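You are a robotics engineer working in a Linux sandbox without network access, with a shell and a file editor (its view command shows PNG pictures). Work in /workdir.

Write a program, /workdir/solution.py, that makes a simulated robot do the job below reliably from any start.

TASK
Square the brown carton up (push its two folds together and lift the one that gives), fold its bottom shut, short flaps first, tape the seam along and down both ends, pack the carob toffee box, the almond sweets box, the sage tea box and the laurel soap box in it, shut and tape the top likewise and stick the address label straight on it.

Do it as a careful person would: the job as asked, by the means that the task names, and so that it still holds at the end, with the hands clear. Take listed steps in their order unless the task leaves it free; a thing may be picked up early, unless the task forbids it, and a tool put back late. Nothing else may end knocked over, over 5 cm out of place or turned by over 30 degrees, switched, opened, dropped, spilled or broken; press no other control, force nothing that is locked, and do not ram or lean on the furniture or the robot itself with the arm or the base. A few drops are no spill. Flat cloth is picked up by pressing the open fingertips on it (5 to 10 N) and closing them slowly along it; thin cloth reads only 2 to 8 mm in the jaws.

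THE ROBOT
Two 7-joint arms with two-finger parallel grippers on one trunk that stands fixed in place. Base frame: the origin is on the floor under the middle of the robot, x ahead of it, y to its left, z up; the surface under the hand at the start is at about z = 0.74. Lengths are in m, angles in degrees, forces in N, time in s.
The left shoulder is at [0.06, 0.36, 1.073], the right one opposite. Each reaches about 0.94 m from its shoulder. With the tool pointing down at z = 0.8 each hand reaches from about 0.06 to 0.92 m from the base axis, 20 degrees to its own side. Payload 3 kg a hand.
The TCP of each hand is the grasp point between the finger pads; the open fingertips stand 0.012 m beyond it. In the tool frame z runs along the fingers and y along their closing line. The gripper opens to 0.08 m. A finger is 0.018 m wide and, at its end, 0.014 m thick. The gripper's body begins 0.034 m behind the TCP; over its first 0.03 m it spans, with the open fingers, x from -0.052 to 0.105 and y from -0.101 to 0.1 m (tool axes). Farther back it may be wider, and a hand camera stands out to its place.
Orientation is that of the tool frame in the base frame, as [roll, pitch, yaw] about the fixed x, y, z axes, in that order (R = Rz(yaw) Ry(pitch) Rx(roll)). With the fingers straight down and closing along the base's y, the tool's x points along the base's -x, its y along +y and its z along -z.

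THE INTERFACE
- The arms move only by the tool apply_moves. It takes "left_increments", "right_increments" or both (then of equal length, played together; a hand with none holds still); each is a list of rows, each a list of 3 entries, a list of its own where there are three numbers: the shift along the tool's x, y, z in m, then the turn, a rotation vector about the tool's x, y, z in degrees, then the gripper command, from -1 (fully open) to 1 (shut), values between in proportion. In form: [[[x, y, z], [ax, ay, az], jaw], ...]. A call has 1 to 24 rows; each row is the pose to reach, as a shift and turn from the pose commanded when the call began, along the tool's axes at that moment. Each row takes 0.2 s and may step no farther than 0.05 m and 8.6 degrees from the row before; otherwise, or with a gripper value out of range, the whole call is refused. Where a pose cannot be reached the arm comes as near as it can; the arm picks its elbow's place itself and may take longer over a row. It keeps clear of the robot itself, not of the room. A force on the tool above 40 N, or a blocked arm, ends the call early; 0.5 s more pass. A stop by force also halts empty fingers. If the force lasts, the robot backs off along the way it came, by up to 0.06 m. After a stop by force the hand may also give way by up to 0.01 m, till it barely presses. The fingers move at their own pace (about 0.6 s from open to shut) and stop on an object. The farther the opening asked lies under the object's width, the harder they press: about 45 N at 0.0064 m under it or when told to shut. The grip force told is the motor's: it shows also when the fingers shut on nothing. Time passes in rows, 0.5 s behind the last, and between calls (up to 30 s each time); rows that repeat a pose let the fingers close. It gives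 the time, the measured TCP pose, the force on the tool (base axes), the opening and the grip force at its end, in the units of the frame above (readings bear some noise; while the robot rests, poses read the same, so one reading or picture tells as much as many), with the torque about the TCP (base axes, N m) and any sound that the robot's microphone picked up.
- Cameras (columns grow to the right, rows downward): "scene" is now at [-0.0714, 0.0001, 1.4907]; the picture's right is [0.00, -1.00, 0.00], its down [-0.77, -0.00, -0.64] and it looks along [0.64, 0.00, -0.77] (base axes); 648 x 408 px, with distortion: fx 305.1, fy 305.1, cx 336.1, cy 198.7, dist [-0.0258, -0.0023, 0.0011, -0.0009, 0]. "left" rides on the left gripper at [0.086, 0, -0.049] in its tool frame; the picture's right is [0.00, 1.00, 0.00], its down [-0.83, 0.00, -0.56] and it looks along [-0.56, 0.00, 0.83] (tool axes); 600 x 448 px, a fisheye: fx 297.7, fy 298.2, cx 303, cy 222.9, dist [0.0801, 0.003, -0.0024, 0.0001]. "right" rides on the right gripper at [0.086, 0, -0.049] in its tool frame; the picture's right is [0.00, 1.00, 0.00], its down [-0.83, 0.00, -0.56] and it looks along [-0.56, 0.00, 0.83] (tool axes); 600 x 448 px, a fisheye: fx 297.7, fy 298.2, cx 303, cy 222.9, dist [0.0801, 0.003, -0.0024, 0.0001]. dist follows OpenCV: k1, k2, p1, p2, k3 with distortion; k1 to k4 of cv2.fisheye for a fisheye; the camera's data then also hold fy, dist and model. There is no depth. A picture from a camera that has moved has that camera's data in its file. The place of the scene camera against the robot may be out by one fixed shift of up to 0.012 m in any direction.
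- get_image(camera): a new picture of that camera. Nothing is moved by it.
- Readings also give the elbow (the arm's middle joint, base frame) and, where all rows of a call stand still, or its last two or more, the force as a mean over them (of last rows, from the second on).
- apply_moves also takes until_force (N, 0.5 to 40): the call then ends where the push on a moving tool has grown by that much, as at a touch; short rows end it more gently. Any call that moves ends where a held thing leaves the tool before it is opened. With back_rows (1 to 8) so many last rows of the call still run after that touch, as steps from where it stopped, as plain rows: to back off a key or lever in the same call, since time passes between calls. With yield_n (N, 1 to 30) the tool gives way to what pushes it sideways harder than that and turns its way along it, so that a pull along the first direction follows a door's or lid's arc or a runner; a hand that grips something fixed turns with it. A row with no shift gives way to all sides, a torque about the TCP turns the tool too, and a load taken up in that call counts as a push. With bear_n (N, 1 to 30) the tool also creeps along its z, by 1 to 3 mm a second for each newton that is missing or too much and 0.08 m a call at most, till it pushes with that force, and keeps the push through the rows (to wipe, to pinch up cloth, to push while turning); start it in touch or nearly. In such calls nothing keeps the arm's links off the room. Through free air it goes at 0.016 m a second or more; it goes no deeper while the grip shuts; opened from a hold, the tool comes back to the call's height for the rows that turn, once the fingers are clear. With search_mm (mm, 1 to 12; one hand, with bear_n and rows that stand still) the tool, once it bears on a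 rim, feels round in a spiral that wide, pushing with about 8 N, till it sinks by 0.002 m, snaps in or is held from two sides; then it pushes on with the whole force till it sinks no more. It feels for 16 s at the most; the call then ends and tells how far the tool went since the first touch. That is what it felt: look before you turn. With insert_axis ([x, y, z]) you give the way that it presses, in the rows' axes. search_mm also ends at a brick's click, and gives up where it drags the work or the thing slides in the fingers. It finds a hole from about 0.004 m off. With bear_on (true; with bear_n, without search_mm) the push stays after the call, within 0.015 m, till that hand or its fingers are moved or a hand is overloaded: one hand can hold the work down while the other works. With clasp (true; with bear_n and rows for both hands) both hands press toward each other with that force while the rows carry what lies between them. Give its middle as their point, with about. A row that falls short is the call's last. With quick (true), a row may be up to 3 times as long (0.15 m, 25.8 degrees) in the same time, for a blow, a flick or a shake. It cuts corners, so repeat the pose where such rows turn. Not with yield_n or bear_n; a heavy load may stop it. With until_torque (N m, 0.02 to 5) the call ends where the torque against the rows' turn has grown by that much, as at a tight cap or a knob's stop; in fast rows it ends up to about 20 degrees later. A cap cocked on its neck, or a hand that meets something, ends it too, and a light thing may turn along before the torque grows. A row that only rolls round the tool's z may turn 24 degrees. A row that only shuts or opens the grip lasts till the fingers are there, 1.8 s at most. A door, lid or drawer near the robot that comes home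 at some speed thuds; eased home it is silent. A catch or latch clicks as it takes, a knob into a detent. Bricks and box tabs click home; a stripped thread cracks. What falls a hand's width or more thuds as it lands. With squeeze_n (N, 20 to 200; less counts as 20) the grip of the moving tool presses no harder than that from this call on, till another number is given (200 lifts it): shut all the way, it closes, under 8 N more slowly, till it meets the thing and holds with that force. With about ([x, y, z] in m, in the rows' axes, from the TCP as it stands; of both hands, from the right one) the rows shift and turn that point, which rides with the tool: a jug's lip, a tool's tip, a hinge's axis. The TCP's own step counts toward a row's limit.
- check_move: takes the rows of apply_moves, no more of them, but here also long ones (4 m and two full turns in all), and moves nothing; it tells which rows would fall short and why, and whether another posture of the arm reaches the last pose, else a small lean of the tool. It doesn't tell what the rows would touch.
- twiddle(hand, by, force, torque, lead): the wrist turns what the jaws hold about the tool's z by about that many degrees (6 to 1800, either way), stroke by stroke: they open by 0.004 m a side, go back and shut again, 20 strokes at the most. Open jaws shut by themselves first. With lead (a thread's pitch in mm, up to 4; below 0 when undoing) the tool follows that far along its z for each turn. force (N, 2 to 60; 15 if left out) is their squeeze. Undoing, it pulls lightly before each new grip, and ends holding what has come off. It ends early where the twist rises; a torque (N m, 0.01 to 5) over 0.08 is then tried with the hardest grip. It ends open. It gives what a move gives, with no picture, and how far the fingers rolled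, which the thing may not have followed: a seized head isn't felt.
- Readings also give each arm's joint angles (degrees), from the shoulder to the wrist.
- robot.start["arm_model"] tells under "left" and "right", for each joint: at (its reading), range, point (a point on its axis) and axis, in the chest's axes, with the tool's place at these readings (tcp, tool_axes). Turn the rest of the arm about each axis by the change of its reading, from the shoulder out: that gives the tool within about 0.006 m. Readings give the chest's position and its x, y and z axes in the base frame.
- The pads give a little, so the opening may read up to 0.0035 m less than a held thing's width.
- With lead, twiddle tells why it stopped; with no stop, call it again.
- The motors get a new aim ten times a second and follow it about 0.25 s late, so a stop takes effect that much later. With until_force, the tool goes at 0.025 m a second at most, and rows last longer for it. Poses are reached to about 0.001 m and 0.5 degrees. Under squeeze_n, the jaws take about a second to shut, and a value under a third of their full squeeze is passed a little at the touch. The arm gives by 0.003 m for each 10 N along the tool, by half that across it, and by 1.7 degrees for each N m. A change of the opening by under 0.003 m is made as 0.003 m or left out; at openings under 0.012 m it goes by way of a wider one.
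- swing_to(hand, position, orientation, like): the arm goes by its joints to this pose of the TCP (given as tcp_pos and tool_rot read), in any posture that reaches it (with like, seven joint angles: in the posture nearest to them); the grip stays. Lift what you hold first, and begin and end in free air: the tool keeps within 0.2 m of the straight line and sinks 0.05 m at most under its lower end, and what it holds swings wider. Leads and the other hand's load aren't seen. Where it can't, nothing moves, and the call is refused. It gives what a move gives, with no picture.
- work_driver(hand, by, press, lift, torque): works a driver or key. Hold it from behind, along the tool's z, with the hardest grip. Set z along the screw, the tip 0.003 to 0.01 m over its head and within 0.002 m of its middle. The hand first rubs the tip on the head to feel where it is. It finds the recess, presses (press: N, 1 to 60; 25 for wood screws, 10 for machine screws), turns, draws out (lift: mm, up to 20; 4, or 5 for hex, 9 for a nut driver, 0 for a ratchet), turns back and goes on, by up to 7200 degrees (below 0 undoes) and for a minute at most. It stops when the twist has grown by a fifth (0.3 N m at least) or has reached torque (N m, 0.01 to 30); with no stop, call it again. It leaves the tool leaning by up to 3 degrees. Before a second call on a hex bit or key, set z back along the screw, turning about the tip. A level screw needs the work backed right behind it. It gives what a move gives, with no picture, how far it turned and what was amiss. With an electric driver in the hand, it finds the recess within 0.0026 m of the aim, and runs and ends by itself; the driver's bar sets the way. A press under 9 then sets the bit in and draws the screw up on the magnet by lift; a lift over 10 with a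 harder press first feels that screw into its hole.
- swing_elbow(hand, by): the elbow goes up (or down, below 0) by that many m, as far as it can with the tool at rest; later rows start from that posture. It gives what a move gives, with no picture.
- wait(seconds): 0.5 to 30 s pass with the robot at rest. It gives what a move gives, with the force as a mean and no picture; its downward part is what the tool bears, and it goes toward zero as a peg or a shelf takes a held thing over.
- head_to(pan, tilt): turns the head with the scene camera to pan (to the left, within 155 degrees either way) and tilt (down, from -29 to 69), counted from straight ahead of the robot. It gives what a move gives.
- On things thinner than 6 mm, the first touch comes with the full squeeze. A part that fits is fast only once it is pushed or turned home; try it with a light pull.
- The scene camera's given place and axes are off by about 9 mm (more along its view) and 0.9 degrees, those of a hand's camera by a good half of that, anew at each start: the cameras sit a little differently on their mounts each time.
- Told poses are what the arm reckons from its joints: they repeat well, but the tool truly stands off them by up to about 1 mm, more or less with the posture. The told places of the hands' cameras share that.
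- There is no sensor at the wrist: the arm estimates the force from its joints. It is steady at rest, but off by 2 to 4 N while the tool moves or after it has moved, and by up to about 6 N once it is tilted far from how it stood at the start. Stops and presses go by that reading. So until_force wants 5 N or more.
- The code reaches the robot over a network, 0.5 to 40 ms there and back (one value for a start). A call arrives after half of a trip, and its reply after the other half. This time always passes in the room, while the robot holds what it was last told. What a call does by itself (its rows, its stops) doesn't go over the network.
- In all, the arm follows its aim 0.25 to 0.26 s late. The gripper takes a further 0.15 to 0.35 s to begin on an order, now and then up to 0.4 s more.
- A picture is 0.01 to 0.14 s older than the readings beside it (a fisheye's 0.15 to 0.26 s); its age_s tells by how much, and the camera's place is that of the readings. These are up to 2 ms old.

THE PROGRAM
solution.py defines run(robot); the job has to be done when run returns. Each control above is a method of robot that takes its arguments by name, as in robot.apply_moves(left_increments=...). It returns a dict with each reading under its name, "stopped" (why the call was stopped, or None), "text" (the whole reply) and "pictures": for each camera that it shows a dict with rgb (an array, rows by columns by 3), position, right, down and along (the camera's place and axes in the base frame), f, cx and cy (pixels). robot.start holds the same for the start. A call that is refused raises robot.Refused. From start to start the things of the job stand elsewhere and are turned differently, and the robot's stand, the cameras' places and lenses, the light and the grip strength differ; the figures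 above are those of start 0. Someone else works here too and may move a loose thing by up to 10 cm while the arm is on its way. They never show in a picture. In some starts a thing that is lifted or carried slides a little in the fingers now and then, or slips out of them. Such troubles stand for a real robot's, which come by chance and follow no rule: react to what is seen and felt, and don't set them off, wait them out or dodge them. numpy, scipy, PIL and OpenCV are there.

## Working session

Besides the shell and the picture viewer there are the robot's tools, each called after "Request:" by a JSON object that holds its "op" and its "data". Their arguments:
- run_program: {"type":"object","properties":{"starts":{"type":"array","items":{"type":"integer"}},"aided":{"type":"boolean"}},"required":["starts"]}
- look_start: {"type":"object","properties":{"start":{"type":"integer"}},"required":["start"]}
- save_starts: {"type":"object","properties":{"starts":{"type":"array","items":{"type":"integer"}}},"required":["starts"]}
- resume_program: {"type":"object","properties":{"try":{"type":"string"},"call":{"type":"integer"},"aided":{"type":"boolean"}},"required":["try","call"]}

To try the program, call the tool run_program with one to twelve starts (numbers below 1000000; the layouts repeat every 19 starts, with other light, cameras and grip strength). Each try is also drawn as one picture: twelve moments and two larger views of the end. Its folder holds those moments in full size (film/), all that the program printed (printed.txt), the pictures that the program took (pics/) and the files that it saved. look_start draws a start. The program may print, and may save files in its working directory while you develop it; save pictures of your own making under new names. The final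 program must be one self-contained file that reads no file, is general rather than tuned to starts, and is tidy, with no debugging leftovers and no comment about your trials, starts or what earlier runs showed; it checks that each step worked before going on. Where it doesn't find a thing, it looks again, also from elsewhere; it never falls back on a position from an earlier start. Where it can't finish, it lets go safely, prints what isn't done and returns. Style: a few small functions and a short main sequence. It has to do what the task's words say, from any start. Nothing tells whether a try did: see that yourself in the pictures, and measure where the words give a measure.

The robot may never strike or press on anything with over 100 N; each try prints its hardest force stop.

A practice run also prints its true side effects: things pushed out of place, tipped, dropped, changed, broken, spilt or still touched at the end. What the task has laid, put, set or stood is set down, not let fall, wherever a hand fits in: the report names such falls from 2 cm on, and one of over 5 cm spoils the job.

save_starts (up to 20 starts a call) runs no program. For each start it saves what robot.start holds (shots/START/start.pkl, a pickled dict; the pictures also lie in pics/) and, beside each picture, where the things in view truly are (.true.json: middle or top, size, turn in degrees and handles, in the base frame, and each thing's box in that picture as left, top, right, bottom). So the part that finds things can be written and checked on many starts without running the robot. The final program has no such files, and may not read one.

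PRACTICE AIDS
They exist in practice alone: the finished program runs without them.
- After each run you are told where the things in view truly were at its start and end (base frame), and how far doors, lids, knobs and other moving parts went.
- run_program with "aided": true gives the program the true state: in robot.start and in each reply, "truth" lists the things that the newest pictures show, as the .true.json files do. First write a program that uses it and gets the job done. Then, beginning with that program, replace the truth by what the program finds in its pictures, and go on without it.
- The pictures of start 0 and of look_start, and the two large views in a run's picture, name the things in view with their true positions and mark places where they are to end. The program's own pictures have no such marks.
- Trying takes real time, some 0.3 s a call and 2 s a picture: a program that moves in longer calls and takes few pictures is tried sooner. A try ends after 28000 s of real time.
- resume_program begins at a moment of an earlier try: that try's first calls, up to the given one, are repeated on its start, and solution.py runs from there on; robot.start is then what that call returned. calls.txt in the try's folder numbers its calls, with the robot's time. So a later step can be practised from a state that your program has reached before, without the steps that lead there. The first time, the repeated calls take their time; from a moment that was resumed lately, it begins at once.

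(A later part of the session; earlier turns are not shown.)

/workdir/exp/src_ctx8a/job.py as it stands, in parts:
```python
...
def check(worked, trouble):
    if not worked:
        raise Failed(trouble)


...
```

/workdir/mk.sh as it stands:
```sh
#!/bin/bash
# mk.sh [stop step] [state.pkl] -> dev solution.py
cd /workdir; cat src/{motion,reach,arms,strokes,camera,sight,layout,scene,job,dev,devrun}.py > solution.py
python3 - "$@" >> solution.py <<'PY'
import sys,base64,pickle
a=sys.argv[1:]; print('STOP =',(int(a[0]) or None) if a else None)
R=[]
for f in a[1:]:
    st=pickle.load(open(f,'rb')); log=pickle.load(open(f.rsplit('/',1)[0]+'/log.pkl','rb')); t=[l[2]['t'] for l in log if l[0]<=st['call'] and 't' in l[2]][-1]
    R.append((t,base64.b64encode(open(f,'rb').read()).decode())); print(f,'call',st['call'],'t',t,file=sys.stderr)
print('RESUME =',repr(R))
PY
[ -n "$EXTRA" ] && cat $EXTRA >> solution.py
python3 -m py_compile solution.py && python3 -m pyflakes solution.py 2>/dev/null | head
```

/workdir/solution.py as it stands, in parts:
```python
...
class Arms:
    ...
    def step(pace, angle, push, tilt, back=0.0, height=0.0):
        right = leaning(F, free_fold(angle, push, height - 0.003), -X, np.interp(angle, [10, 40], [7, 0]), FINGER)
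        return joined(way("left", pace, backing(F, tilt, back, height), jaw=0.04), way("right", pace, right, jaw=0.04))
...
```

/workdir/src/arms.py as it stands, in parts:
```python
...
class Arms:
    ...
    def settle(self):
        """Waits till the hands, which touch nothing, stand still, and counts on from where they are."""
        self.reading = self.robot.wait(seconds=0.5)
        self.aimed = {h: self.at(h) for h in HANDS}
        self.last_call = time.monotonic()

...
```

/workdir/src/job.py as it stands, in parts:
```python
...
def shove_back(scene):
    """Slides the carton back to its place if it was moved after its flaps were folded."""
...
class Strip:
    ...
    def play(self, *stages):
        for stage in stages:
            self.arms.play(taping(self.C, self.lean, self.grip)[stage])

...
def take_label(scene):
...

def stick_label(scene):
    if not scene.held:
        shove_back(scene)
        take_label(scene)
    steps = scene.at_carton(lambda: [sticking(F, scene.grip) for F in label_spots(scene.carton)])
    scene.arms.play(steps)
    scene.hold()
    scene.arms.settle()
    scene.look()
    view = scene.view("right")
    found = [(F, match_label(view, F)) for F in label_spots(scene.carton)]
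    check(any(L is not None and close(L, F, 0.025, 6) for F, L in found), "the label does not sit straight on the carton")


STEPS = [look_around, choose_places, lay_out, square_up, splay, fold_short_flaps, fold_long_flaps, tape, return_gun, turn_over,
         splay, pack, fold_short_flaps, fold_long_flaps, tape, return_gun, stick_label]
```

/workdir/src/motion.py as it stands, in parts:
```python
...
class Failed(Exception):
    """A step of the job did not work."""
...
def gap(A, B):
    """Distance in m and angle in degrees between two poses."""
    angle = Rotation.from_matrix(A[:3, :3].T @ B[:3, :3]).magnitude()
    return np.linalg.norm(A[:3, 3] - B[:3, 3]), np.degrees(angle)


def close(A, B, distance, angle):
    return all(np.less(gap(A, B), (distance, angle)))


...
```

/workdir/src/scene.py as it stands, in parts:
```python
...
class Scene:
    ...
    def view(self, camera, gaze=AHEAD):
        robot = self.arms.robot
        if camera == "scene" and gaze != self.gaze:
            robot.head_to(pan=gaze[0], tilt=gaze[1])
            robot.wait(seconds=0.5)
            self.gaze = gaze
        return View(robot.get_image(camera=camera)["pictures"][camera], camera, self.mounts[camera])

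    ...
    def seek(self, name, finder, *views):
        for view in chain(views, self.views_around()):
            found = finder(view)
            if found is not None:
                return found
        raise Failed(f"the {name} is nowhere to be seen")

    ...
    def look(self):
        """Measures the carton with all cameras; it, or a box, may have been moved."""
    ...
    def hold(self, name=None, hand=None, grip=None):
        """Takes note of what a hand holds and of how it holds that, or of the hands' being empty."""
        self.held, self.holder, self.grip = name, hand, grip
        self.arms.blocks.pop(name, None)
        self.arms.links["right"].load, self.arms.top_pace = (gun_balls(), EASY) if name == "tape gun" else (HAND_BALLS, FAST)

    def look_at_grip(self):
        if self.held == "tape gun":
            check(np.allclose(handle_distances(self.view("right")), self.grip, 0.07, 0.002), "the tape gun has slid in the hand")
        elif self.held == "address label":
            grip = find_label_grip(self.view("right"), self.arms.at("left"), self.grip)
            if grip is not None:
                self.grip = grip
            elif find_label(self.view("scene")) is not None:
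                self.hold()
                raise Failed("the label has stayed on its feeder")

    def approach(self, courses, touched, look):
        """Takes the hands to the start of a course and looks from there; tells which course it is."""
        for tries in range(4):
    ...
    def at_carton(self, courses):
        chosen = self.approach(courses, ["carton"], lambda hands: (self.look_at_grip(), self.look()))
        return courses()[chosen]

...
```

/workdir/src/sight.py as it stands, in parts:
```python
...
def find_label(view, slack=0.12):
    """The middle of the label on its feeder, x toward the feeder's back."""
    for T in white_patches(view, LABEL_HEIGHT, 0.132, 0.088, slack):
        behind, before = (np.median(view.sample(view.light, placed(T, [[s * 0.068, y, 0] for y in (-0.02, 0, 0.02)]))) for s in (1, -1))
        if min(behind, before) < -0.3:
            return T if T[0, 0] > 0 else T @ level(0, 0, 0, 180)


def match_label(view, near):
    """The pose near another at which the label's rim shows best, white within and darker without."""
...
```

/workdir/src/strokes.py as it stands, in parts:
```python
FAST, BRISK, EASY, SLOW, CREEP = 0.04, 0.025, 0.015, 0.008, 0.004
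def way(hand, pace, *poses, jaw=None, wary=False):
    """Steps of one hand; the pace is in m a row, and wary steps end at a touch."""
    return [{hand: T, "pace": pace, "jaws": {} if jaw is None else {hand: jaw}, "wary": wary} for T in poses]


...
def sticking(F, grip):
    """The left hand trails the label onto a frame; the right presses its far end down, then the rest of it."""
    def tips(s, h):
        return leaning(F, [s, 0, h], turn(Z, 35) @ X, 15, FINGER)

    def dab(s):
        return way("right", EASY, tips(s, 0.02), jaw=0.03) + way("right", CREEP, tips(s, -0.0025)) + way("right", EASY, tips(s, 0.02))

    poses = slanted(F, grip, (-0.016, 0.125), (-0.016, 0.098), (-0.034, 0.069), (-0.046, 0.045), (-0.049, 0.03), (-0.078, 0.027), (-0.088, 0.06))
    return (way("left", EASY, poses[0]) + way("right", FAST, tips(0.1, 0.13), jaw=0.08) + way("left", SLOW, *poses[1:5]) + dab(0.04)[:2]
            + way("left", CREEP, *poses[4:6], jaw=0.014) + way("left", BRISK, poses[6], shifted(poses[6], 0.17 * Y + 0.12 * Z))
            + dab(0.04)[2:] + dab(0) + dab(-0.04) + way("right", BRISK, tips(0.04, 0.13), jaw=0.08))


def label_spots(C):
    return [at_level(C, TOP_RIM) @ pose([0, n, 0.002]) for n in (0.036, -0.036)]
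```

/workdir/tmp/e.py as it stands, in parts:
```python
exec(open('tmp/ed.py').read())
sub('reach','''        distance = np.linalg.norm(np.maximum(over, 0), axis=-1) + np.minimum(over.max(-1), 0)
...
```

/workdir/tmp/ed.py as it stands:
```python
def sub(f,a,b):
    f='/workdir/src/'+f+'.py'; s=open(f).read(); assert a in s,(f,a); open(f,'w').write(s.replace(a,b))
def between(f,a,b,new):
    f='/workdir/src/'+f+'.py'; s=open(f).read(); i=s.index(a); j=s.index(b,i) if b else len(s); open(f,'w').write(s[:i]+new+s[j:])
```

```bash
cd /workdir && grep -n "^#17[0-9]\|^#18[0-5]" runs/084_start32/log.txt | cut -c1-260; cat tmp/lib.py | head -80; for r in runs/08[013]_start*; do echo $r $(sed -n '/STEP 16/,$p' $r/log.txt | grep "R\[" | grep " \.8[45][0-9]\| 0\.8[45][0-9]\]" | sed 's/.*R\[/R[/' | cut -c1-48 | tr '\n' ' '); done
```

```text
251:#170 pic right bt90.3 bw92.6 ft90.3 lt90.0 lw87.4
252:#171 pic left bt90.3 bw92.6 ft90.3 lt90.0 lw87.4 rt90.0 rw87.4
253:#172 pic right bt90.3 bw92.6 ft90.3 lt90.0 lw87.4 rt90.0 rw87.4
254:#173 pic scene bt90.3 bw92.6 ft90.3 lt90.0 lw87.4 rt90.0 rw87.4
256:#174 1243s apply L[0.454 -0.124 0.960] F[-1.0 -0.4 0.3] w0 bt90.3 bw92.6 ft90.3 lt90.0 lw87.4 rt90.0 rw87.4
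257:#175 1244s apply R[0.361 -0.185 0.978] F[-0.3 -1.5 1.3] w80 bt90.3 bw92.6 ft90.3 lt90.0 lw87.4 rt90.0 rw87.4
258:#176 1247s apply L[0.480 -0.104 0.865] F[0.1 2.0 -0.2] w0 bt90.3 bw92.6 ft90.3 lt90.0 lw87.4 rt90.0 rw87.4
259:#177 1250s apply R[0.409 -0.149 0.868] F[-2.2 -1.1 2.7] w30 bt90.3 bw92.6 ft90.3 lt90.0 lw87.4 rt90.0 rw87.4
260:#178 1251s apply R[0.409 -0.149 0.849] F[-2.0 -1.4 11.6] w29 bt90.3 bw92.6 ft90.3 lt90.0 lw87.4 rt90.0 rw87.4
261:#179 1254s apply L[0.503 -0.086 0.862] F[-2.5 -0.4 2.2] w14 bt90.3 bw92.6 ft90.3 lt90.0 lw87.4 rt90.0 rw87.4
262:#180 1256s apply L[0.511 0.090 1.015] F[-1.2 -2.4 1.0] w14 bt90.3 bw92.6 ft90.3 lt90.0 lw87.4 rt90.0 rw87.4
263:#181 1257s apply R[0.409 -0.149 0.868] F[0.3 -0.4 -1.2] w30 bt90.3 bw92.6 ft90.3 lt90.0 lw87.4 rt90.0 rw87.4
264:#182 1258s apply R[0.441 -0.125 0.868] F[-2.0 -1.2 1.6] w30 bt90.3 bw92.6 ft90.3 lt90.0 lw87.4 rt90.0 rw87.4
265:#183 1260s apply R[0.441 -0.126 0.849] F[-1.2 -1.1 1.1] w30 bt90.3 bw92.6 ft90.3 lt90.0 lw87.4 rt90.0 rw87.4 stopped in row 6 (right hand): the force on the tool passed its limit at 40 N (the readings are from after the stop); the commande
268:#184 1261s apply L[0.511 0.089 1.015] F[-1.8 -2.2 1.3] w14 bt90.3 bw92.6 ft90.3 lt90.0 lw87.4 rt90.0 rw87.4
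269:#185 1264s apply R[0.438 -0.134 0.958] F[-0.7 -0.4 -0.1] w30 bt90.3 bw92.6 ft90.3 lt90.0 lw87.4 rt90.0 rw87.4
import json,glob,pickle,sys,os
exec(open('/workdir/src/motion.py').read()); exec(open('/workdir/src/reach.py').read()); exec(open('/workdir/src/camera.py').read()); exec(open('/workdir/src/arms.py').read())
np.set_printoptions(precision=4,suppress=True,linewidth=180)
def shot(png):
    d=json.load(open(png[:-4]+'.json')); d['rgb']=cv2.imread(png)[:,:,::-1].copy(); return d
def view(png): return View(shot(png),png[:-4].split('_')[-1])
def ortho(v,o,ex,ey,xr,yr,res=.0005,grid=.02):
    xs=np.arange(xr[0],xr[1],res); ys=np.arange(yr[1],yr[0],-res)
    P=np.asarray(o)+xs[None,:,None]*np.asarray(ex)+ys[:,None,None]*np.asarray(ey)
    im=cv2.remap(v.rgb,v.pixels(P),None,cv2.INTER_LINEAR).astype(np.uint8)[:,:,::-1].copy()
    if grid:
        ov=im.copy()
        for g in np.arange(np.ceil(xr[0]/grid),xr[1]/grid):
            c=int(round((g*grid-xr[0])/res)); cv2.line(ov,(c,0),(c,im.shape[0]),(255,255,0),1); cv2.putText(im,'%d'%round(g*grid*1000),(c+2,10),0,.35,(0,255,255),1);cv2.putText(ov,'%d'%round(g*grid*1000),(c+2,10),0,.35,(0,255,255),1)
        for g in np.arange(np.ceil(yr[0]/grid),yr[1]/grid):
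            c=int(round((yr[1]-g*grid)/res)); cv2.line(ov,(0,c),(im.shape[1],c),(255,255,0),1); cv2.putText(im,'%d'%round(g*grid*1000),(2,c-2),0,.35,(0,255,255),1);cv2.putText(ov,'%d'%round(g*grid*1000),(2,c-2),0,.35,(0,255,255),1)
        im=cv2.addWeighted(im,.75,ov,.25,0)
    return im
def lastrun(): return sorted(glob.glob('/workdir/runs/*'))[-1]
def runpics(d=None,pat=''): return [f for f in sorted(glob.glob((d or lastrun())+'/pics/*'+pat+'.png')) if '/000_' not in f]
exec(open('/workdir/src/strokes.py').read())

S0=pickle.load(open('/workdir/shots/2/start.pkl','rb'))
class Dry:
    def __init__(s): s.start=S0
    def wait(s,**k): return dict(S0)
def dry(ql=None,qr=None):
    a=Arms(Dry())
    for h,q in (('left',ql),('right',qr)):
        if q is not None:
            a.reading[h+'_joint angles']=list(q); p,R=a.links[h].forward(np.array(q,float)[None])[:2]; a.aimed[h]=pose(p[0],R[0])
    return a
def leaflet(x,y,yaw=0): return (pose([x,y,.74],turn(Z,yaw))@pose([.068,0,.133],turn(Y,27)),np.array([.003,.21,.15]))
def from_run(run,n):
    log=pickle.load(open(glob.glob('/workdir/runs/%03d_*'%run)[0]+'/log.pkl','rb')); o=[l for l in log if l[0]<=n and 't' in l[2]][-1][2]
    return dry(o['left_joint angles'],o['right_joint angles'])
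def trace(a,h,steps,q=None):
    L=a.links[h]; q=(a.joints(h) if q is None else np.array(q,float))[None]
    p,R=L.forward(q)[:2]; last=pose(p[0],R[0])
    for st in steps:
        if h in st:
            t,m=L.follow(q,[last,st[h]],[]); q=t[:,-1]; last=st[h]; print(h,last[:3,3].round(3),q[0].round(),m.round(2))
exec(open('/workdir/src/sight.py').read()); exec(open('/workdir/src/layout.py').read())
def truth(n):
    T={}
    for c in ('scene','left','right'):
        t=json.load(open(f'/workdir/shots/{n}/pics/000_{c}.true.json')); t=t if isinstance(t,list) else t.get('things',t); T.update({x['name']:x for x in t})
    return T
def err(P,t,off=0,mod=360):
    if P is None: return 'NONE'
    if t is None: return '?%.2f,%.2f,%d'%(*P[:2,3],bearing(P[:,0]))
    return '%d,%d,%d'%(*np.round((P[:2,3]-t['centre'][:2])*1000),round((bearing(P[:,0])-t['yaw']-off+mod/2)%mod-mod/2))
def parts(L,q,path,blocks=()):
    out=[]; k=0
    for k,(A,B) in enumerate(zip(path,path[1:])):
        d,an=gap(A,B); c=int(np.ceil(max(d/.03,an/6)))
        for i in range(c):
            b=q; q,miss=L.toward(q,blend(A,B,(i+1)/c),3); bl=L.balls(q); arm,hand=bl[:,:13],bl[:,13:]
            out.append((k+1,np.column_stack([(np.minimum(q-L.limits[0],L.limits[1]-q)-1)/15,1-miss/.002,clearance(arm,ROOM+list(blocks))/.04,clearance(hand,list(blocks)+[L.column])/.02,apart(arm[:,:5],hand)/.03,2-np.abs(q-b).max(1)/18]),q))
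    return out
NM=['j1','j2','j3','j4','j5','j6','j7','miss','room','hand','self','jump']
def why(L,path,blocks=(),count=400):
    q=L.postures(path[0],count)
    if not len(q): return -9,'none'
    o=parts(L,q,path,blocks); M=np.array([x[1] for x in o]); best=M.min((0,2)).argmax(); m=M[:,best]; t,c=np.unravel_index(m.argmin(),m.shape)
    return max(m.min(),-9),'%s@%d'%(NM[c],o[t][0])
def duo(a,steps,blocks=(),count=300):
    """best joint mark ignoring the approach, with the reason"""
    res={}
    for h,L in a.links.items():
        path=[[s[h] for s in steps if h in s][0]]
        for s in steps: path.append(s.get(h,path[-1]))
        q=L.postures(path[0],count)
        if not len(q): return -9,h[0]+':none'
        tr,m=L.follow(q,path,list(blocks)); k=np.argsort(-m)[:20]
        if m.max()<0: w=why(L,path,blocks,count); return w[0],h[0]+':'+w[1]
        res[h]=(L.balls(tr[k]),m[k],tr[k],path)
    l,r=res['left'],res['right']; D=apart(l[0][:,None],r[0][None]); B=(D.min(-1)+.01)/.04
    M=np.minimum(np.minimum.outer(l[1],r[1]),B); i,j=np.unravel_index(M.argmax(),M.shape)
    if B[i,j]<=M[i,j]:
runs/080_start1 R[0.448 -0.214 0.849] F[-1.6 0.5 9.3] w30 bt90.1 R[0.483 -0.197 0.849] F[-3.4 2.6 10.0] w30 bt90. R[0.519 -0.179 0.849] F[-3.6 0.7 9.1] w30 bt90.0
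runs/080_start11 R[0.460 -0.239 0.849] F[-2.7 1.2 9.7] w30 bt90.3 R[0.493 -0.217 0.849] F[-1.6 -1.1 8.3] w30 bt90. R[0.525 -0.194 0.849] F[-1.1 -0.4 7.7] w30 bt90.
runs/080_start12 R[0.452 -0.244 0.849] F[-1.4 0.3 10.8] w30 bt90. R[0.481 -0.216 0.849] F[-2.3 0.9 10.4] w30 bt90. R[0.510 -0.189 0.849] F[-1.6 -0.7 9.4] w30 bt90.
runs/080_start14
runs/080_start15 R[0.419 -0.252 0.850] F[0.6 -3.1 12.9] w30 bt90. R[0.454 -0.231 0.850] F[-1.1 -4.7 11.3] w30 bt90 R[0.488 -0.209 0.850] F[-0.7 -1.2 11.8] w30 bt90
runs/080_start16 R[0.434 -0.197 0.849] F[-0.3 1.2 8.7] w29 bt90.3 R[0.465 -0.172 0.849] F[0.5 0.4 4.9] w29 bt90.3 R[0.496 -0.146 0.849] F[0.5 0.3 5.9] w29 bt90.3
runs/080_start17
runs/080_start18 R[0.458 -0.233 0.849] F[-0.2 -1.0 9.3] w30 bt90. R[0.489 -0.207 0.849] F[-1.7 -1.5 7.2] w30 bt90. R[0.520 -0.182 0.849] F[0.3 -0.1 7.0] w30 bt90.3
runs/080_start3
runs/080_start6 R[0.451 -0.212 0.850] F[-1.8 2.0 11.5] w30 bt90. R[0.487 -0.196 0.850] F[-2.5 -1.4 9.9] w30 bt90. R[0.522 -0.178 0.850] F[-3.6 3.2 7.6] w30 bt90.3
runs/080_start8
runs/080_start9 R[0.409 -0.085 0.849] F[0.6 -4.4 10.4] w30 bt90. R[0.442 -0.062 0.849] F[0.5 -1.4 8.0] w30 bt90.3 R[0.474 -0.038 0.849] F[2.9 -2.0 8.5] w30 bt90.3
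runs/081_start14
runs/081_start19 R[0.454 -0.262 0.849] F[-3.6 -2.0 14.2] w29 bt90 R[0.483 -0.236 0.849] F[-2.0 -2.1 10.5] w29 bt90 R[0.512 -0.208 0.849] F[-2.0 -2.7 9.7] w30 bt90.
runs/081_start21 R[0.451 -0.277 0.850] F[-3.5 -2.2 14.4] w29 bt90 R[0.483 -0.253 0.850] F[-5.7 -2.5 14.9] w29 bt90 R[0.515 -0.228 0.849] F[-2.6 -1.8 10.6] w29 bt90
runs/081_start23 R[0.444 -0.210 0.849] F[1.3 -0.9 4.4] w30 bt90.3 R[0.475 -0.184 0.849] F[-1.8 -0.9 6.9] w30 bt90. R[0.505 -0.159 0.849] F[-0.4 -2.0 5.7] w30 bt90.
runs/081_start24 R[0.431 -0.195 0.849] F[-2.2 -0.2 7.1] w30 bt90. R[0.465 -0.173 0.849] F[-4.2 0.4 11.2] w30 bt90. R[0.499 -0.152 0.849] F[-3.8 -0.4 11.1] w29 bt90
runs/081_start26 R[0.443 -0.207 0.850] F[-2.4 2.5 8.2] w30 bt90.3 R[0.475 -0.183 0.850] F[-3.6 -0.9 11.4] w30 bt90 R[0.506 -0.159 0.850] F[-4.9 -0.2 7.7] w30 bt90.
runs/081_start29 R[0.414 -0.155 0.849] F[-3.5 -0.8 12.8] w29 bt90 R[0.446 -0.132 0.849] F[-1.9 -1.3 10.0] w30 bt90 R[0.478 -0.108 0.849] F[-1.0 -0.2 7.5] w30 bt90.
runs/081_start3
runs/081_start31 R[0.447 -0.208 0.850] F[-4.1 -0.4 9.7] w30 bt90. R[0.478 -0.184 0.850] F[-3.3 -0.3 11.0] w30 bt90 R[0.510 -0.159 0.850] F[-2.6 -1.8 8.7] w30 bt90.
runs/081_start32
runs/081_start36 R[0.436 -0.321 0.850] F[-3.3 -1.5 13.3] w29 bt90 R[0.466 -0.294 0.850] F[-1.9 0.2 12.2] w29 bt90. R[0.496 -0.267 0.850] F[-3.7 0.7 11.9] w29 bt90.
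runs/081_start8 R[0.428 -0.231 0.850] F[-1.1 -1.9 9.7] w30 bt90. R[0.457 -0.203 0.849] F[-2.8 0.0 9.2] w30 bt90.3 R[0.485 -0.174 0.849] F[-4.4 0.1 6.6] w30 bt90.3
runs/083_start14 R[0.357 -0.154 0.849] F[-5.0 -0.8 16.0] w29 bt90 R[0.378 -0.120 0.849] F[-3.8 -2.5 13.7] w30 bt90 R[0.399 -0.086 0.849] F[-2.0 2.8 9.5] w29 bt90.3
```

```bash
cd /workdir && cat tmp/ed.py && cat > tmp/e1.py <<'EOF'
exec(open('tmp/ed.py').read())
sub('strokes','''        return way("right", EASY, tips(s, 0.02), jaw=0.03) + way("right", CREEP, tips(s, -0.0025)) + way("right", EASY, tips(s, 0.02))
''','''        return (way("right", EASY, tips(s, 0.02), jaw=0.03) + way("right", CREEP, tips(s, 0.004)) + way("right", 0.0012, tips(s, -0.0025))
                + way("right", EASY, tips(s, 0.02)))
''')
sub('strokes','dab(0.04)[:2]','dab(0.04)[:3]')
sub('strokes','dab(0.04)[2:]','dab(0.04)[3:]')
sub('scene','''            if grip is not None:
                self.grip = grip
            elif find_label(self.view("scene")) is not None:
                self.hold()
                raise Failed("the label has stayed on its feeder")
''','''            if grip is not None:
                self.grip = grip
                return
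            L = find_label(self.view("scene"))
            if L is not None and close(L, self.places["label"], 0.04, 20):
                self.hold()
                raise Failed("the label has stayed on its feeder")
''')
between('job','def stick_label(scene):',None,'''def stick_label(scene):
    if not scene.held:
        shove_back(scene)
        take_label(scene)
    scene.arms.play(scene.at_carton(lambda: [sticking(F, scene.grip) for F in label_spots(scene.carton)]))
    scene.hold()
    scene.arms.settle()


def inspect_label(scene):
    def stuck(view):
        return next((L for L in (match_label(view, F) for F in label_spots(scene.carton)) if L is not None), None)

    scene.look()
    check(gap(scene.seek("label", stuck, scene.view("right")), scene.carton)[1] < 6, "the label does not sit straight on the carton")


STEPS = [look_around, choose_places, lay_out, square_up, splay, fold_short_flaps, fold_long_flaps, tape, return_gun, turn_over,
         splay, pack, fold_short_flaps, fold_long_flaps, tape, return_gun, stick_label, inspect_label]
''')
EOF
python3 tmp/e1.py && tail -22 src/job.py && cat tmp/t8.py && cat src/layout.py
```

```text
def sub(f,a,b):
    f='/workdir/src/'+f+'.py'; s=open(f).read(); assert a in s,(f,a); open(f,'w').write(s.replace(a,b))
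def between(f,a,b,new):
    f='/workdir/src/'+f+'.py'; s=open(f).read(); i=s.index(a); j=s.index(b,i) if b else len(s); open(f,'w').write(s[:i]+new+s[j:])
    scene.hold("address label", "left", grip)


def stick_label(scene):
    if not scene.held:
        shove_back(scene)
        take_label(scene)
    scene.arms.play(scene.at_carton(lambda: [sticking(F, scene.grip) for F in label_spots(scene.carton)]))
    scene.hold()
    scene.arms.settle()


def inspect_label(scene):
    def stuck(view):
        return next((L for L in (match_label(view, F) for F in label_spots(scene.carton)) if L is not None), None)

    scene.look()
    check(gap(scene.seek("label", stuck, scene.view("right")), scene.carton)[1] < 6, "the label does not sit straight on the carton")


STEPS = [look_around, choose_places, lay_out, square_up, splay, fold_short_flaps, fold_long_flaps, tape, return_gun, turn_over,
         splay, pack, fold_short_flaps, fold_long_flaps, tape, return_gun, stick_label, inspect_label]
exec(open('tmp/lib.py').read())
for run in sorted(glob.glob('runs/0[6-9]*')):
    if not os.path.exists(run+'/log.pkl'): continue
    st={}
    log=[l for l in pickle.load(open(run+'/log.pkl','rb')) if 't' in l[2]]
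    for i,(n,name,o) in enumerate(log):
        for h in HANDS:
            p=np.array(o[h+'_tcp_pos']); w=o[h+'_gripper_width']; held=w>.015 and o[h+'_gripper_force']>10
            if 'held thing' in str(o.get('stopped')) and h in o['stopped'] and h in st:
                s=st[h]; before={t['name']:t for t in log[i-1][2].get('truth',[])}
                after={}
                for l in log[i:i+14]:
                    after.update({t['name']:t for t in l[2].get('truth',[]) if t['name'] not in after})
                nm=min((k for k in s['tr'] if 'box' in k or 'gun' in k),key=lambda k:np.linalg.norm(np.array(s['tr'][k]['centre'])-s['p0']),default=None)
                a=after.get(nm)
                print(run[5:],n,h[0],nm and nm[:8],'t+%.1f..%.1f'%(s['t']-s['t0'],o['t']-s['t0']),'path %.2f..%.2f'%(s['d'],s['d']+np.linalg.norm(p-s['p'])),'from',s['p'].round(2),'to',p.round(2),'lands',a and (np.round(a['centre'],3),round(a['yaw']),a['tilt']))
            if held:
                if h not in st: st[h]=dict(t0=o['t'],d=0,p=p,p0=p,tr={t['name']:t for l in log[max(0,i-6):i+1] for t in l[2].get('truth',[])})
                s=st[h]; s['d']+=np.linalg.norm(p-s['p']); s['p']=p; s['t']=o['t']
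            else: st.pop(h,None)


def blocks_of(name, T):
    """Blocks (pose and half sizes) that wrap a thing."""
    if name in BOXES:
        parts = [([0, 0, -BOXES[name][2] / 2], np.array(BOXES[name]) / 2)]
    elif name == "label":
        parts = [([0.026, 0, -0.0375], [0.06, 0.06, 0.0375]), ([0, 0, 0], [0.057, 0.038, 0.001])]
    elif name == "tape gun":
        parts = [([0.037, 0.009, 0], [0.05, 0.05, 0.029]), ([0.115, -0.035, 0], [0.04, 0.027, 0.029]), ([-0.08, -0.017, 0], [0.06, 0.012, 0.018])]
    else:
        return [(T @ pose([0.068, 0, 0.133], turn(Y, 27)), np.array([0.003, 0.21, 0.15]))]
    return [(T @ pose(middle), np.array(half)) for middle, half in parts]


def block_around(F, solids):
    corners = placed(np.linalg.inv(F), solids.reshape(-1, 3))
    return F @ pose((corners.max(0) + corners.min(0)) / 2), np.ptp(corners, axis=0) / 2


def thinned(balls):
    return balls[np.unique(np.round(balls / 0.015), axis=0, return_index=True)[1]]


def swept(steps, load=HAND_BALLS):
    """Balls that wrap the hands and wrists all along a course; the load is the right hand's."""
    balls = []
    for hand in HANDS:
        path = [step[hand] for step in steps if hand in step]
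        poses = np.array([T for A, B in zip(path[:1] + path, path) for T in leg(A, B, 1 + int(gap(A, B)[0] / 0.02))]).reshape(-1, 4, 4)
        balls.append(carried(np.vstack([WRIST_BALLS, load if hand == "right" else HAND_BALLS]), poses[:, :3, 3], poses[:, :3, :3]).reshape(-1, 4))
    return thinned(np.vstack(balls))


def crust(shapes):
    """Small balls all over the panels of some shapes of the carton."""
    solids = np.concatenate(shapes)
    shares = np.stack(np.meshgrid(np.linspace(0, 1, 9), [0.5], np.linspace(0, 1, 4)), -1).reshape(-1, 3)
    points = (solids[:, :1] + shares @ (solids[:, [4, 2, 1]] - solids[:, :1])).reshape(-1, 3)
    return thinned(np.column_stack([points, np.full(len(points), 0.004)]))


def moved(balls, F):
    return np.column_stack([placed(F, balls[:, :3]), balls[:, 3]])


def standing_up(F, square=80):
    middle = F @ pose(0.075 * np.cos(np.radians(square)) * X)
    return [both(rolling_over, at_level(middle, 0.81), at_level(F, ON_FLAPS + 0.002), 0.104, lean) for lean in (20, 10, 35)]


def turning_over(C, W, quarter):
    """Courses for the first or second quarter of turning the carton over, which take it from one frame to another."""
    hold, lever, edge = [([0.05, 0, ON_FLAPS - 0.005], [0.152, 0, 0.117], 0.087), ([0.032, 0, ON_END + 0.04], [0.081, 0, 0.144], 0.104)][quarter]
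    return [both(tipping, at_level(C, 0) @ pose(hold), W @ pose(edge * X), lever, lean) for lean in (45, 35, 55)]


def opening_courses(F, W):
    return [opening(F), overbending(F, 24), standing_up(F)[0], both(carrying, at_level(F, BOTTOM_RIM), at_level(W, BOTTOM_RIM))]


def closing_courses(W):
    rims = [at_level(W, z) for z in (BOTTOM_RIM, TOP_RIM)]
    return [turning_over(W, W, 0)[0], turning_over(W @ pose(-0.035 * X), W, 1)[0]] + [steps for C in rims for steps in (both(splaying, C), both(short_folding, C, 0.014), long_folding(C))] + [both(creasing, rims[0])]


def taping_courses(W, lean):
    return [sum(taping(at_level(W, z), lean).values(), []) for z in (BOTTOM_RIM, TOP_RIM)]


def opening_zone():
    """The room that hands and carton take up while it is squared up and stood on end, about its lowest wall."""
    F = level(0, 0, TABLE, 0)
    shapes = [lying(0, 0, 0, a) for a in range(2, 135, 12)] + [panels(pose(0.88 * Z, turn(X, a)), 90) for a in range(0, 91, 15)]
    return np.vstack([crust(shapes + [panels(pose(ON_FLAPS * Z), 90)]), swept(sum(opening_courses(F, F)[:3], []))])


def closing_zone():
    """The room that hands and carton take up while it is shut, turned over and packed, about its middle."""
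    W = level(0, 0, TABLE, 0)
    shapes = [panels(pose(z * Z), 90, (a, 0, a, 0), lower) for z, lower in ((ON_FLAPS, 0), (ON_BOTTOM, 90)) for a in (-100, -50)]
    shapes += [panels(pose([s, 0, z], turn(Y, a)), 90, (90,) * 4) for s, z, a in ((0.02, 0.9, -45), (-0.035, ON_END, -90), (-0.02, 0.87, -135))]
    return np.vstack([crust(shapes), *map(swept, closing_courses(W))])


def taping_zone(lean):
    return np.vstack([swept(steps, gun_balls()) for steps in taping_courses(level(0, 0, TABLE, 0), lean)])


def flat_zone(route):
    """The room that the flat carton takes up along a route."""
    poses = route[:1] + [F for A, B in zip(route, route[1:]) for F in leg(A, B, 6)]
    rim = np.array([[x, y, 0.008, 0.004] for x in np.linspace(-0.1, 0.25, 15) for y in np.linspace(-0.12, 0.12, 11) if abs(y) > 0.11 or abs(x - 0.075) > 0.17])
    return np.array([moved(rim, F) for F in poses])


def room_for(zone, F, blocks):
    """The least distance between some blocks and a zone that is given about a frame on the table."""
    back = np.linalg.inv(at_level(F, 0))
    return float(clearance(zone, [(back @ place, half) for place, half in blocks]))


def footing(table, F, length, width):
    """How far the corners of a rectangle about a frame are inside the table's edge."""
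    return min(inside(table, p) for p in placed(F, (CORNERS[::2] - 0.5) * [length, width, 0]))


def first_workable(options, worth, works, what):
    """The best of some options that passes a costly test."""
    ranked = sorted(((worth(option), k) for k, option in enumerate(options)), reverse=True)
    for value, k in ranked[:40]:
        if works(options[k]):
            return options[k]
    raise Failed(f"there is no room to {what}")


def reachable(arms, courses, load=HAND_BALLS):
    """Whether the arms could follow all of some courses once the boxes are out of the way."""
    before, arms.links["right"].load = arms.links["right"].load, load
    able = all(arms.plan(steps, ("carton", *BOXES), 0.1)[0] > 0 for steps in courses)
    arms.links["right"].load = before
    return able


def fixtures(arms):
    return blocks_without(arms, "carton", *BOXES)


def blocks_without(arms, *names):
    return [block for name, blocks in arms.blocks.items() if name not in names for block in blocks]


def choose_bench(arms, table, places, wanted):
    """Where on the table the carton is shut, packed and labelled, and how much of the wanted lean the tape gun can have there."""
    zone, fixed = closing_zone(), fixtures(arms)
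    zones = {lean: taping_zone(lean) for lean in np.linspace(wanted, 56, 1 + int(np.ceil((wanted - 56) / 8)))}
    visits = [swept(peeling(places["label"], LABEL_GRIPS[0])), swept(taking_gun(places["tape gun"]))]

    def worth(option):
        W, lean, room = option
        x, y = W[:2, 3]
        awkward = 0.1 * abs(x - 0.46) + 0.3 * max(0, 0.4 - x) + 0.03 * abs(y + 0.17) + 0.3 * max(0, abs(y + 0.17) - 0.08)
        return min(room, room_for(zones[lean], W, fixed + [arms.links["right"].column])) - awkward - 4e-4 * abs(bearing(W[:, 0]) + 145 + 280 * (x - 0.46)) + 0.002 * lean

    def room_at(W):
        carton = [(hovering(W, 0.06), np.array([LONG, WIDE, 0.06]))]
        return min(0.03, room_for(zone, W, fixed), footing(table, W, 0.2, 0.15) + 0.01, *(clearance(balls, carton) for balls in visits))

    def works(option):
        W, lean, _ = option
        return (reachable(arms, closing_courses(W)) and reachable(arms, taping_courses(W, lean), gun_balls())
                and any(reachable(arms, [sticking(F, grip)]) for F in label_spots(W) for grip in LABEL_GRIPS))

    benches = [level(x, y, TABLE, 211 - 280 * (x - 0.46) + askew) for x in np.arange(0.32, 0.53, 0.02) for y in np.arange(-0.3, 0, 0.02) for askew in (-6, 0, 6, 12)]
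    options = [(W, lean, room) for W, room in zip(benches, map(room_at, benches)) for lean in zones]
    return first_workable(options, worth, works, "shut the carton")[:2]


def choose_opening(arms, table, flat, bench):
    """Where the carton is squared up: where it lies, if that will do."""
    zone, fixed = opening_zone(), fixtures(arms)

    def worth(F):
        x, y = F[:2, 3]
        cramped = 0.1 * max(0, 0.46 - x) + 0.3 * max(0, 0.41 - x) + 0.2 * max(0, y + 0.1) + 3e-4 * abs(bearing(F[:, 0]) + 85)
        room = min(0.018, room_for(zone, F, fixed), footing(table, F, 0.2, 0.15) + 0.01)
        return room - cramped - 0.02 * gap(F, bench)[0] - 0.02 * gap(F, flat)[0] + 0.004 * (F is flat)

    options = [flat] + [level(x, y, TABLE, yaw) for x in np.arange(0.32, 0.57, 0.02) for y in np.arange(-0.34, 0, 0.015) for yaw in (-78, -85, -92)]
    return first_workable(options, worth, lambda F: reachable(arms, opening_courses(F, bench)), "square the carton up")


def drags(F, G):
    return [both(dragging, F, G, askew) for askew in (0, 25, -25)]


def choose_route(arms, table, flat, goal):
    """The poses through which the flat carton is dragged to a goal."""
    fixed = fixtures(arms)

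    def through(*stops):
        return [flat] + [F for A, B in zip(stops, stops[1:]) for F in leg(A, B, 1 + int(gap(A, B)[1] / 65))]

    def worth(route):
        room = np.minimum(clearance(flat_zone(route), fixed), 0.02)
        borne = min(0.1, *(inside(table, placed(F, 0.075 * X)) for F in route[1:]))
        return room[2:].min() + room.mean() + borne - sum(0.004 + 0.03 * gap(A, B)[0] for A, B in zip(route, route[1:]))

    def works(route):
        return all(any(reachable(arms, [steps]) for steps in drags(F, G)) for F, G in zip(route, route[1:]))

    aside = [(x, y, 0) for x in np.arange(-0.12, 0.13, 0.03) for y in np.arange(-0.12, 0.13, 0.03)]
    vias = [shifted(blend(flat, goal, share), shift) for share in (0, 0.33, 0.67, 1) for shift in aside]
    return first_workable([through(flat, goal)] + [through(flat, via, goal) for via in vias], worth, works, "drag the carton")


def low_down(balls):
    return balls[balls[:, 2] - balls[:, 3] < TABLE + 0.06]


def needed_room(route, bench):
    """Balls over the part of the table that has to be free of boxes."""
    slide = [panels(at_level(F, ON_FLAPS), 90) for F in leg(route[-1], bench, 5)]
    strokes = [swept(steps) for F, G in zip(route, route[1:]) for steps in drags(F, G)]
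    return low_down(np.vstack([moved(opening_zone(), at_level(route[-1], 0)), moved(closing_zone(), at_level(bench, 0)), crust(slide), *strokes, *flat_zone(route)[1:]]))


def handy(arms, B):
    """The hands whose shoulder is neither too near a place nor too far from it."""
    return [h for h in HANDS if 0.37 < np.hypot(*(B[:2, 3] - arms.links[h].points[1, :2])) < 0.78]


def parking_spots(arms, table, name, needed, bench):
    """Free places for a box, with room for the fingers around it, the handiest first."""
    others, hands = blocks_without(arms, name), np.array([[0, 0, 0, 0.08], [0, 0.08, 0.07, 0.05], [0, -0.08, 0.07, 0.05]])
    spots = [level(x, y, TABLE + BOXES[name][2], 0) for x in np.arange(0.2, 0.8, 0.02) for y in np.arange(-0.1, 0.6, 0.02)]
    spots = [B for B in spots if inside(table, B[:2, 3]) > 0.06 and clearance(needed, blocks_of(name, B)) > 0.03]
    return sorted((B for B in spots if clearance(moved(hands, B), others) > 0.01), key=lambda B: gap(B, shifted(bench, 0.4 * Y))[0])


def grip_room(others, B):
    """How much room the hand has to take a box from above."""
    return max(float(clearance(swept(grasping("left", G, 0.078)), others)) for G in box_grips(B))


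def choose_nudge(arms, table, name, B):
    """The shift that frees a box that stands too near something, and the turns of the hand that fit in there."""
    others = blocks_without(arms, name)
    body = crust([[(CORNERS[:, [0, 2, 1]] - [0.5, 0.5, 1]) * BOXES[name]]])

    def worth(shift):
        passing = min(float(clearance(moved(body, shifted(B, share * shift)), others)) for share in (0.3, 0.6, 1))
        return min(0.02, grip_room(others, shifted(B, shift))) + min(0.01, passing) + min(0.06, inside(table, B[:3, 3] + shift)) - 0.05 * np.linalg.norm(shift)

    shift = max((r * turn(Z, a)[:, 0] for r in (0.03, 0.05, 0.08) for a in range(0, 360, 20)), key=worth)
    return shift, sorted(range(0, 360, 20), key=lambda yaw: -clearance(swept(nudging("left", B, shift, yaw)), others))[:4]
```

```bash
cd /workdir
./mk.sh 0 && tail -3 solution.py | cut -c1-200 && grep -n "^RESUME\|^STOP" solution.py | cut -c1-100
```

```text
    spy.save(); print('END', spy.n, result); builtins.print(result[:100], TROUBLES)
STOP = None
RESUME = []
1917:STOP = None
1918:RESUME = []
```

Request:
{"op": "run_program", "data": {"starts": [38,39,40,41,42,43,44,45,46,47,48,49], "aided": true}}

```text
start 38: the program ran to its end; ended at 1215 s after 762 calls; force stops 1, the hardest at 40 N; side effects: none; picture: runs/085_start38/film.png
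truly, at the start (base frame, m): brown carton middle [0.557, -0.233, 0.742], turned -113.0 degrees; carob toffee box middle [0.452, -0.058, 0.756], turned -88.0 degrees; brown carton inside top [0.52, -0.218, 0.818], turned -113.0 degrees; almond sweets box middle [0.396, 0.173, 0.758], turned 113.0 degrees; sage tea box middle [0.393, 0.041, 0.76], turned 93.0 degrees; laurel soap box middle [0.5, 0.209, 0.755], turned 101.0 degrees; address label middle [0.648, 0.0, 0.815], turned -116.0 degrees; brown carton back bottom flap middle [0.421, -0.339, 0.751], turned to 0.0 degrees (shut 90.0, open 0.0); brown carton left bottom flap middle [0.493, -0.179, 0.748], turned to 0.0 degrees (shut 90.0, open 0.0); brown carton front bottom flap middle [0.479, -0.201, 0.742], turned to 0.0 degrees (shut 90.0, open 0.0); brown carton back wall middle [0.498, -0.371, 0.751], turned to 178.0 degrees (shut 90.0, open 0.0); brown carton left wall middle [0.566, -0.21, 0.748], turned to 2.0 degrees (shut 90.0, open 0.0); label feeder middle [0.671, -0.011, 0.777], turned -116.0 degrees; brown carton back top flap middle [0.576, -0.404, 0.751], turned to 0.0 degrees (shut 90.0, open 0.0); brown carton left top flap middle [0.64, -0.241, 0.748], turned to 0.0 degrees (shut 90.0, open 0.0); brown carton front top flap middle [0.634, -0.266, 0.742], turned to 0.0 degrees (shut 90.0, open 0.0)
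truly, at the end (base frame, m): brown carton middle [0.426, -0.161, 0.787], turned 34.0 degrees; address label middle [0.489, -0.252, 0.835], turned 124.0 degrees; brown carton back top flap middle [0.495, -0.254, 0.833], turned to 90.3 degrees (shut 90.0, open 0.0); brown carton left top flap middle [0.417, -0.258, 0.829], turned to 89.9 degrees (shut 90.0, open 0.0); brown carton back wall middle [0.516, -0.286, 0.787], turned to 92.5 degrees (shut 90.0, open 0.0); brown carton right top flap middle [0.525, -0.189, 0.829], turned to 89.9 degrees (shut 90.0, open 0.0); brown carton front top flap middle [0.447, -0.193, 0.833], turned to 90.2 degrees (shut 90.0, open 0.0); brown carton left wall middle [0.386, -0.28, 0.787], turned to 87.5 degrees (shut 90.0, open 0.0); brown carton right wall middle [0.556, -0.167, 0.787], turned to 87.5 degrees (shut 90.0, open 0.0); label feeder middle [0.671, -0.012, 0.777], turned -116.0 degrees; red tape gun middle [0.549, -0.637, 0.769], turned -7.0 degrees
truly, parts that move: brown carton back bottom flap turns from 90 (shut) to 0 (open) degrees: 0 at the start, -45.5 to 90.3 on the way, 90 at the end; brown carton left bottom flap turns from 90 (shut) to 0 (open) degrees: 0 at the start, -0.2 to 106.2 on the way, 89.7 at the end; brown carton front bottom flap turns from 90 (shut) to 0 (open) degrees: 0 at the start, -44.7 to 90.3 on the way, 90 at the end; brown carton back wall turns from 90 (shut) to 0 (open) degrees: 178 at the start, 46 to 178 on the way, 92.5 at the end; brown carton left wall turns from 90 (shut) to 0 (open) degrees: 2 at the start, 2 to 134 on the way, 87.5 at the end; brown carton back top flap turns from 90 (shut) to 0 (open) degrees: 0 at the start, -70.4 to 90.3 on the way, 90.3 at the end; brown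 carton left top flap turns from 90 (shut) to 0 (open) degrees: 0 at the start, 0 to 90.5 on the way, 89.9 at the end; brown carton front top flap turns from 90 (shut) to 0 (open) degrees: 0 at the start, -55.7 to 90.3 on the way, 90.2 at the end
DONE ['a move was stopped (stopped in row 6 (left hand): the held t', 'a move was stopped (stopped in row 4 (left hand): the held t', 'the tape does not hold the flaps down']

start 39: the program ran to its end; ended at 1040 s after 653 calls; force stops 1, the hardest at 40 N; side effects: pp gun is still touched; picture: runs/085_start39/film.png
truly, at the start (base frame, m): brown carton middle [0.614, -0.239, 0.742], turned -81.0 degrees; carob toffee box middle [0.423, -0.016, 0.756], turned -120.0 degrees; brown carton inside top [0.575, -0.245, 0.818], turned -81.0 degrees; almond sweets box middle [0.442, 0.165, 0.758], turned -138.0 degrees; sage tea box middle [0.55, -0.044, 0.76], turned -77.0 degrees; laurel soap box middle [0.436, -0.267, 0.755], turned -50.0 degrees; address label middle [0.669, -0.047, 0.815], turned -91.0 degrees; brown carton left bottom flap middle [0.531, -0.227, 0.748], turned to 0.0 degrees (shut 90.0, open 0.0); brown carton front bottom flap middle [0.531, -0.252, 0.742], turned to 0.0 degrees (shut 90.0, open 0.0); brown carton back bottom flap middle [0.555, -0.4, 0.751], turned to 0.0 degrees (shut 90.0, open 0.0); label feeder middle [0.695, -0.048, 0.777], turned -91.0 degrees; brown carton left wall middle [0.61, -0.214, 0.748], turned to 2.0 degrees (shut 90.0, open 0.0); brown carton back wall middle [0.638, -0.387, 0.751], turned to 178.0 degrees (shut 90.0, open 0.0); brown carton left top flap middle [0.689, -0.201, 0.748], turned to 0.0 degrees (shut 90.0, open 0.0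); brown carton front top flap middle [0.697, -0.225, 0.742], turned to 0.0 degrees (shut 90.0, open 0.0); brown carton back top flap middle [0.721, -0.373, 0.751], turned to 0.0 degrees (shut 90.0, open 0.0)
truly, at the end (base frame, m): brown carton middle [0.378, -0.186, 0.861], turned -134.0 degrees; carob toffee box middle [0.539, 0.099, 0.756], turned 1.0 degrees; brown carton inside top [0.434, -0.239, 0.901], turned -134.0 degrees; almond sweets box middle [0.442, 0.165, 0.758], turned -138.0 degrees; sage tea box middle [0.661, 0.179, 0.76], turned 0.0 degrees; laurel soap box middle [0.539, 0.259, 0.755], turned 0.0 degrees; address label middle [0.669, -0.047, 0.815], turned -91.0 degrees; red tape gun middle [0.327, -0.349, 1.154], turned 46.0 degrees; brown carton left bottom flap middle [0.474, -0.194, 0.903], turned to 90.0 degrees (shut 90.0, open 0.0); brown carton front bottom flap middle [0.406, -0.213, 0.907], turned to 90.3 degrees (shut 90.0, open 0.0); brown carton back bottom flap middle [0.457, -0.271, 0.907], turned to 90.3 degrees (shut 90.0, open 0.0); brown carton left wall middle [0.502, -0.168, 0.861], turned to 87.5 degrees (shut 90.0, open 0.0); brown carton right bottom flap middle [0.389, -0.289, 0.903], turned to 90.0 degrees (shut 90.0, open 0.0); brown carton back wall middle [0.485, -0.297, 0.861], turned to 92.5 degrees (shut 90.0, open 0.0); brown carton right wall middle [0.361, -0.316, 0.861], turned to 87.5 degrees (shut 90.0, open 0.0); brown carton left top flap middle [0.502, -0.168, 0.782], turned to 0.0 degrees (shut 90.0, open 0.0)
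truly, parts that move: brown carton left bottom flap turns from 90 (shut) to 0 (open) degrees: 0 at the start, -0.3 to 106.4 on the way, 90 at the end; brown carton front bottom flap turns from 90 (shut) to 0 (open) degrees: 0 at the start, -45.2 to 90.3 on the way, 90.3 at the end; brown carton back bottom flap turns from 90 (shut) to 0 (open) degrees: 0 at the start, -45.7 to 90.3 on the way, 90.3 at the end; brown carton left wall turns from 90 (shut) to 0 (open) degrees: 2 at the start, 2 to 133.6 on the way, 87.5 at the end; brown carton back wall turns from 90 (shut) to 0 (open) degrees: 178 at the start, 46.4 to 178 on the way, 92.5 at the end; brown carton left top flap turns from 90 (shut) to 0 (open) degrees: 0 at the start, 0 to 0 on the way, 0 at the end; brown carton front top flap turns from 90 (shut) to 0 (open) degrees: 0 at the start, -2.1 to 1.7 on the way, 0.4 at the end; brown carton back top flap turns from 90 (shut) to 0 (open) degrees: 0 at the start, -0.1 to 5.2 on the way, 1.4 at the end
in tape GivenUp() ['the laurel soap box is not in the hand', 'a move was stopped (stopped in row 21 (left hand): the force', 'the tape does not hold the flaps down', 'the tape does not hold the flaps down', 'the tape does not hold the flaps down', 'the tape does not hold the flaps down']

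start 40: the program ran to its end; ended at 1030 s after 659 calls; force stops 0; side effects: none; picture: runs/085_start40/film.png
truly, at the start (base frame, m): brown carton middle [0.405, -0.175, 0.742], turned -90.0 degrees; carob toffee box middle [0.333, -0.025, 0.756], turned -179.0 degrees; brown carton inside top [0.365, -0.175, 0.818], turned -90.0 degrees; almond sweets box middle [0.368, 0.108, 0.758], turned 166.0 degrees; sage tea box middle [0.503, -0.034, 0.76], turned -175.0 degrees; laurel soap box middle [0.39, 0.211, 0.755], turned 57.0 degrees; address label middle [0.535, 0.08, 0.815], turned -90.0 degrees; label feeder middle [0.561, 0.08, 0.777], turned -90.0 degrees; brown carton back top flap middle [0.489, -0.325, 0.751], turned to 0.0 degrees (shut 90.0, open 0.0); brown carton back wall middle [0.405, -0.325, 0.751], turned to 178.0 degrees (shut 90.0, open 0.0); brown carton front top flap middle [0.489, -0.175, 0.742], turned to 0.0 degrees (shut 90.0, open 0.0); brown carton left top flap middle [0.485, -0.15, 0.748], turned to 0.0 degrees (shut 90.0, open 0.0); brown carton back bottom flap middle [0.321, -0.325, 0.751], turned to 0.0 degrees (shut 90.0, open 0.0); brown carton left wall middle [0.405, -0.15, 0.748], turned to 2.0 degrees (shut 90.0, open 0.0); brown carton front bottom flap middle [0.321, -0.175, 0.742], turned to 0.0 degrees (shut 90.0, open 0.0); brown carton left bottom flap middle [0.325, -0.15, 0.748], turned to 0.0 degrees (shut 90.0, open 0.0)
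truly, at the end (base frame, m): brown carton middle [0.38, -0.125, 0.787], turned 43.0 degrees; address label middle [0.466, -0.2, 0.835], turned 133.0 degrees; brown carton back top flap middle [0.463, -0.206, 0.833], turned to 90.2 degrees (shut 90.0, open 0.0); brown carton left top flap middle [0.386, -0.222, 0.829], turned to 89.9 degrees (shut 90.0, open 0.0); brown carton back wall middle [0.488, -0.234, 0.787], turned to 92.6 degrees (shut 90.0, open 0.0); red tape gun middle [0.451, -0.554, 0.769], turned 11.0 degrees; brown carton right top flap middle [0.482, -0.138, 0.829], turned to 89.9 degrees (shut 90.0, open 0.0); brown carton front top flap middle [0.406, -0.154, 0.833], turned to 90.2 degrees (shut 90.0, open 0.0); brown carton left wall middle [0.359, -0.249, 0.787], turned to 87.4 degrees (shut 90.0, open 0.0); leaflet middle [0.809, -0.25, 0.873], turned -90.0 degrees
truly, parts that move: brown carton back top flap turns from 90 (shut) to 0 (open) degrees: 0 at the start, -66.7 to 90.3 on the way, 90.2 at the end; brown carton back wall turns from 90 (shut) to 0 (open) degrees: 178 at the start, 45.5 to 178 on the way, 92.6 at the end; brown carton front top flap turns from 90 (shut) to 0 (open) degrees: 0 at the start, -64.5 to 90.3 on the way, 90.2 at the end; brown carton left top flap turns from 90 (shut) to 0 (open) degrees: 0 at the start, 0 to 92.2 on the way, 89.9 at the end; brown carton back bottom flap turns from 90 (shut) to 0 (open) degrees: 0 at the start, -45.7 to 90.3 on the way, 90 at the end; brown carton left wall turns from 90 (shut) to 0 (open) degrees: 2 at the start, 2 to 134.5 on the way, 87.4 at the end; brown carton front bottom flap turns from 90 (shut) to 0 (open) degrees: 0 at the start, -44.8 to 90.3 on the way, 90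 at the end; brown carton left bottom flap turns from 90 (shut) to 0 (open) degrees: 0 at the start, 0 to 108 on the way, 89.7 at the end
DONE []

start 41: the program ran to its end; ended at 733 s after 416 calls; force stops 1, the hardest at 40 N; side effects: pp gun is still touched; picture: runs/085_start41/film.png
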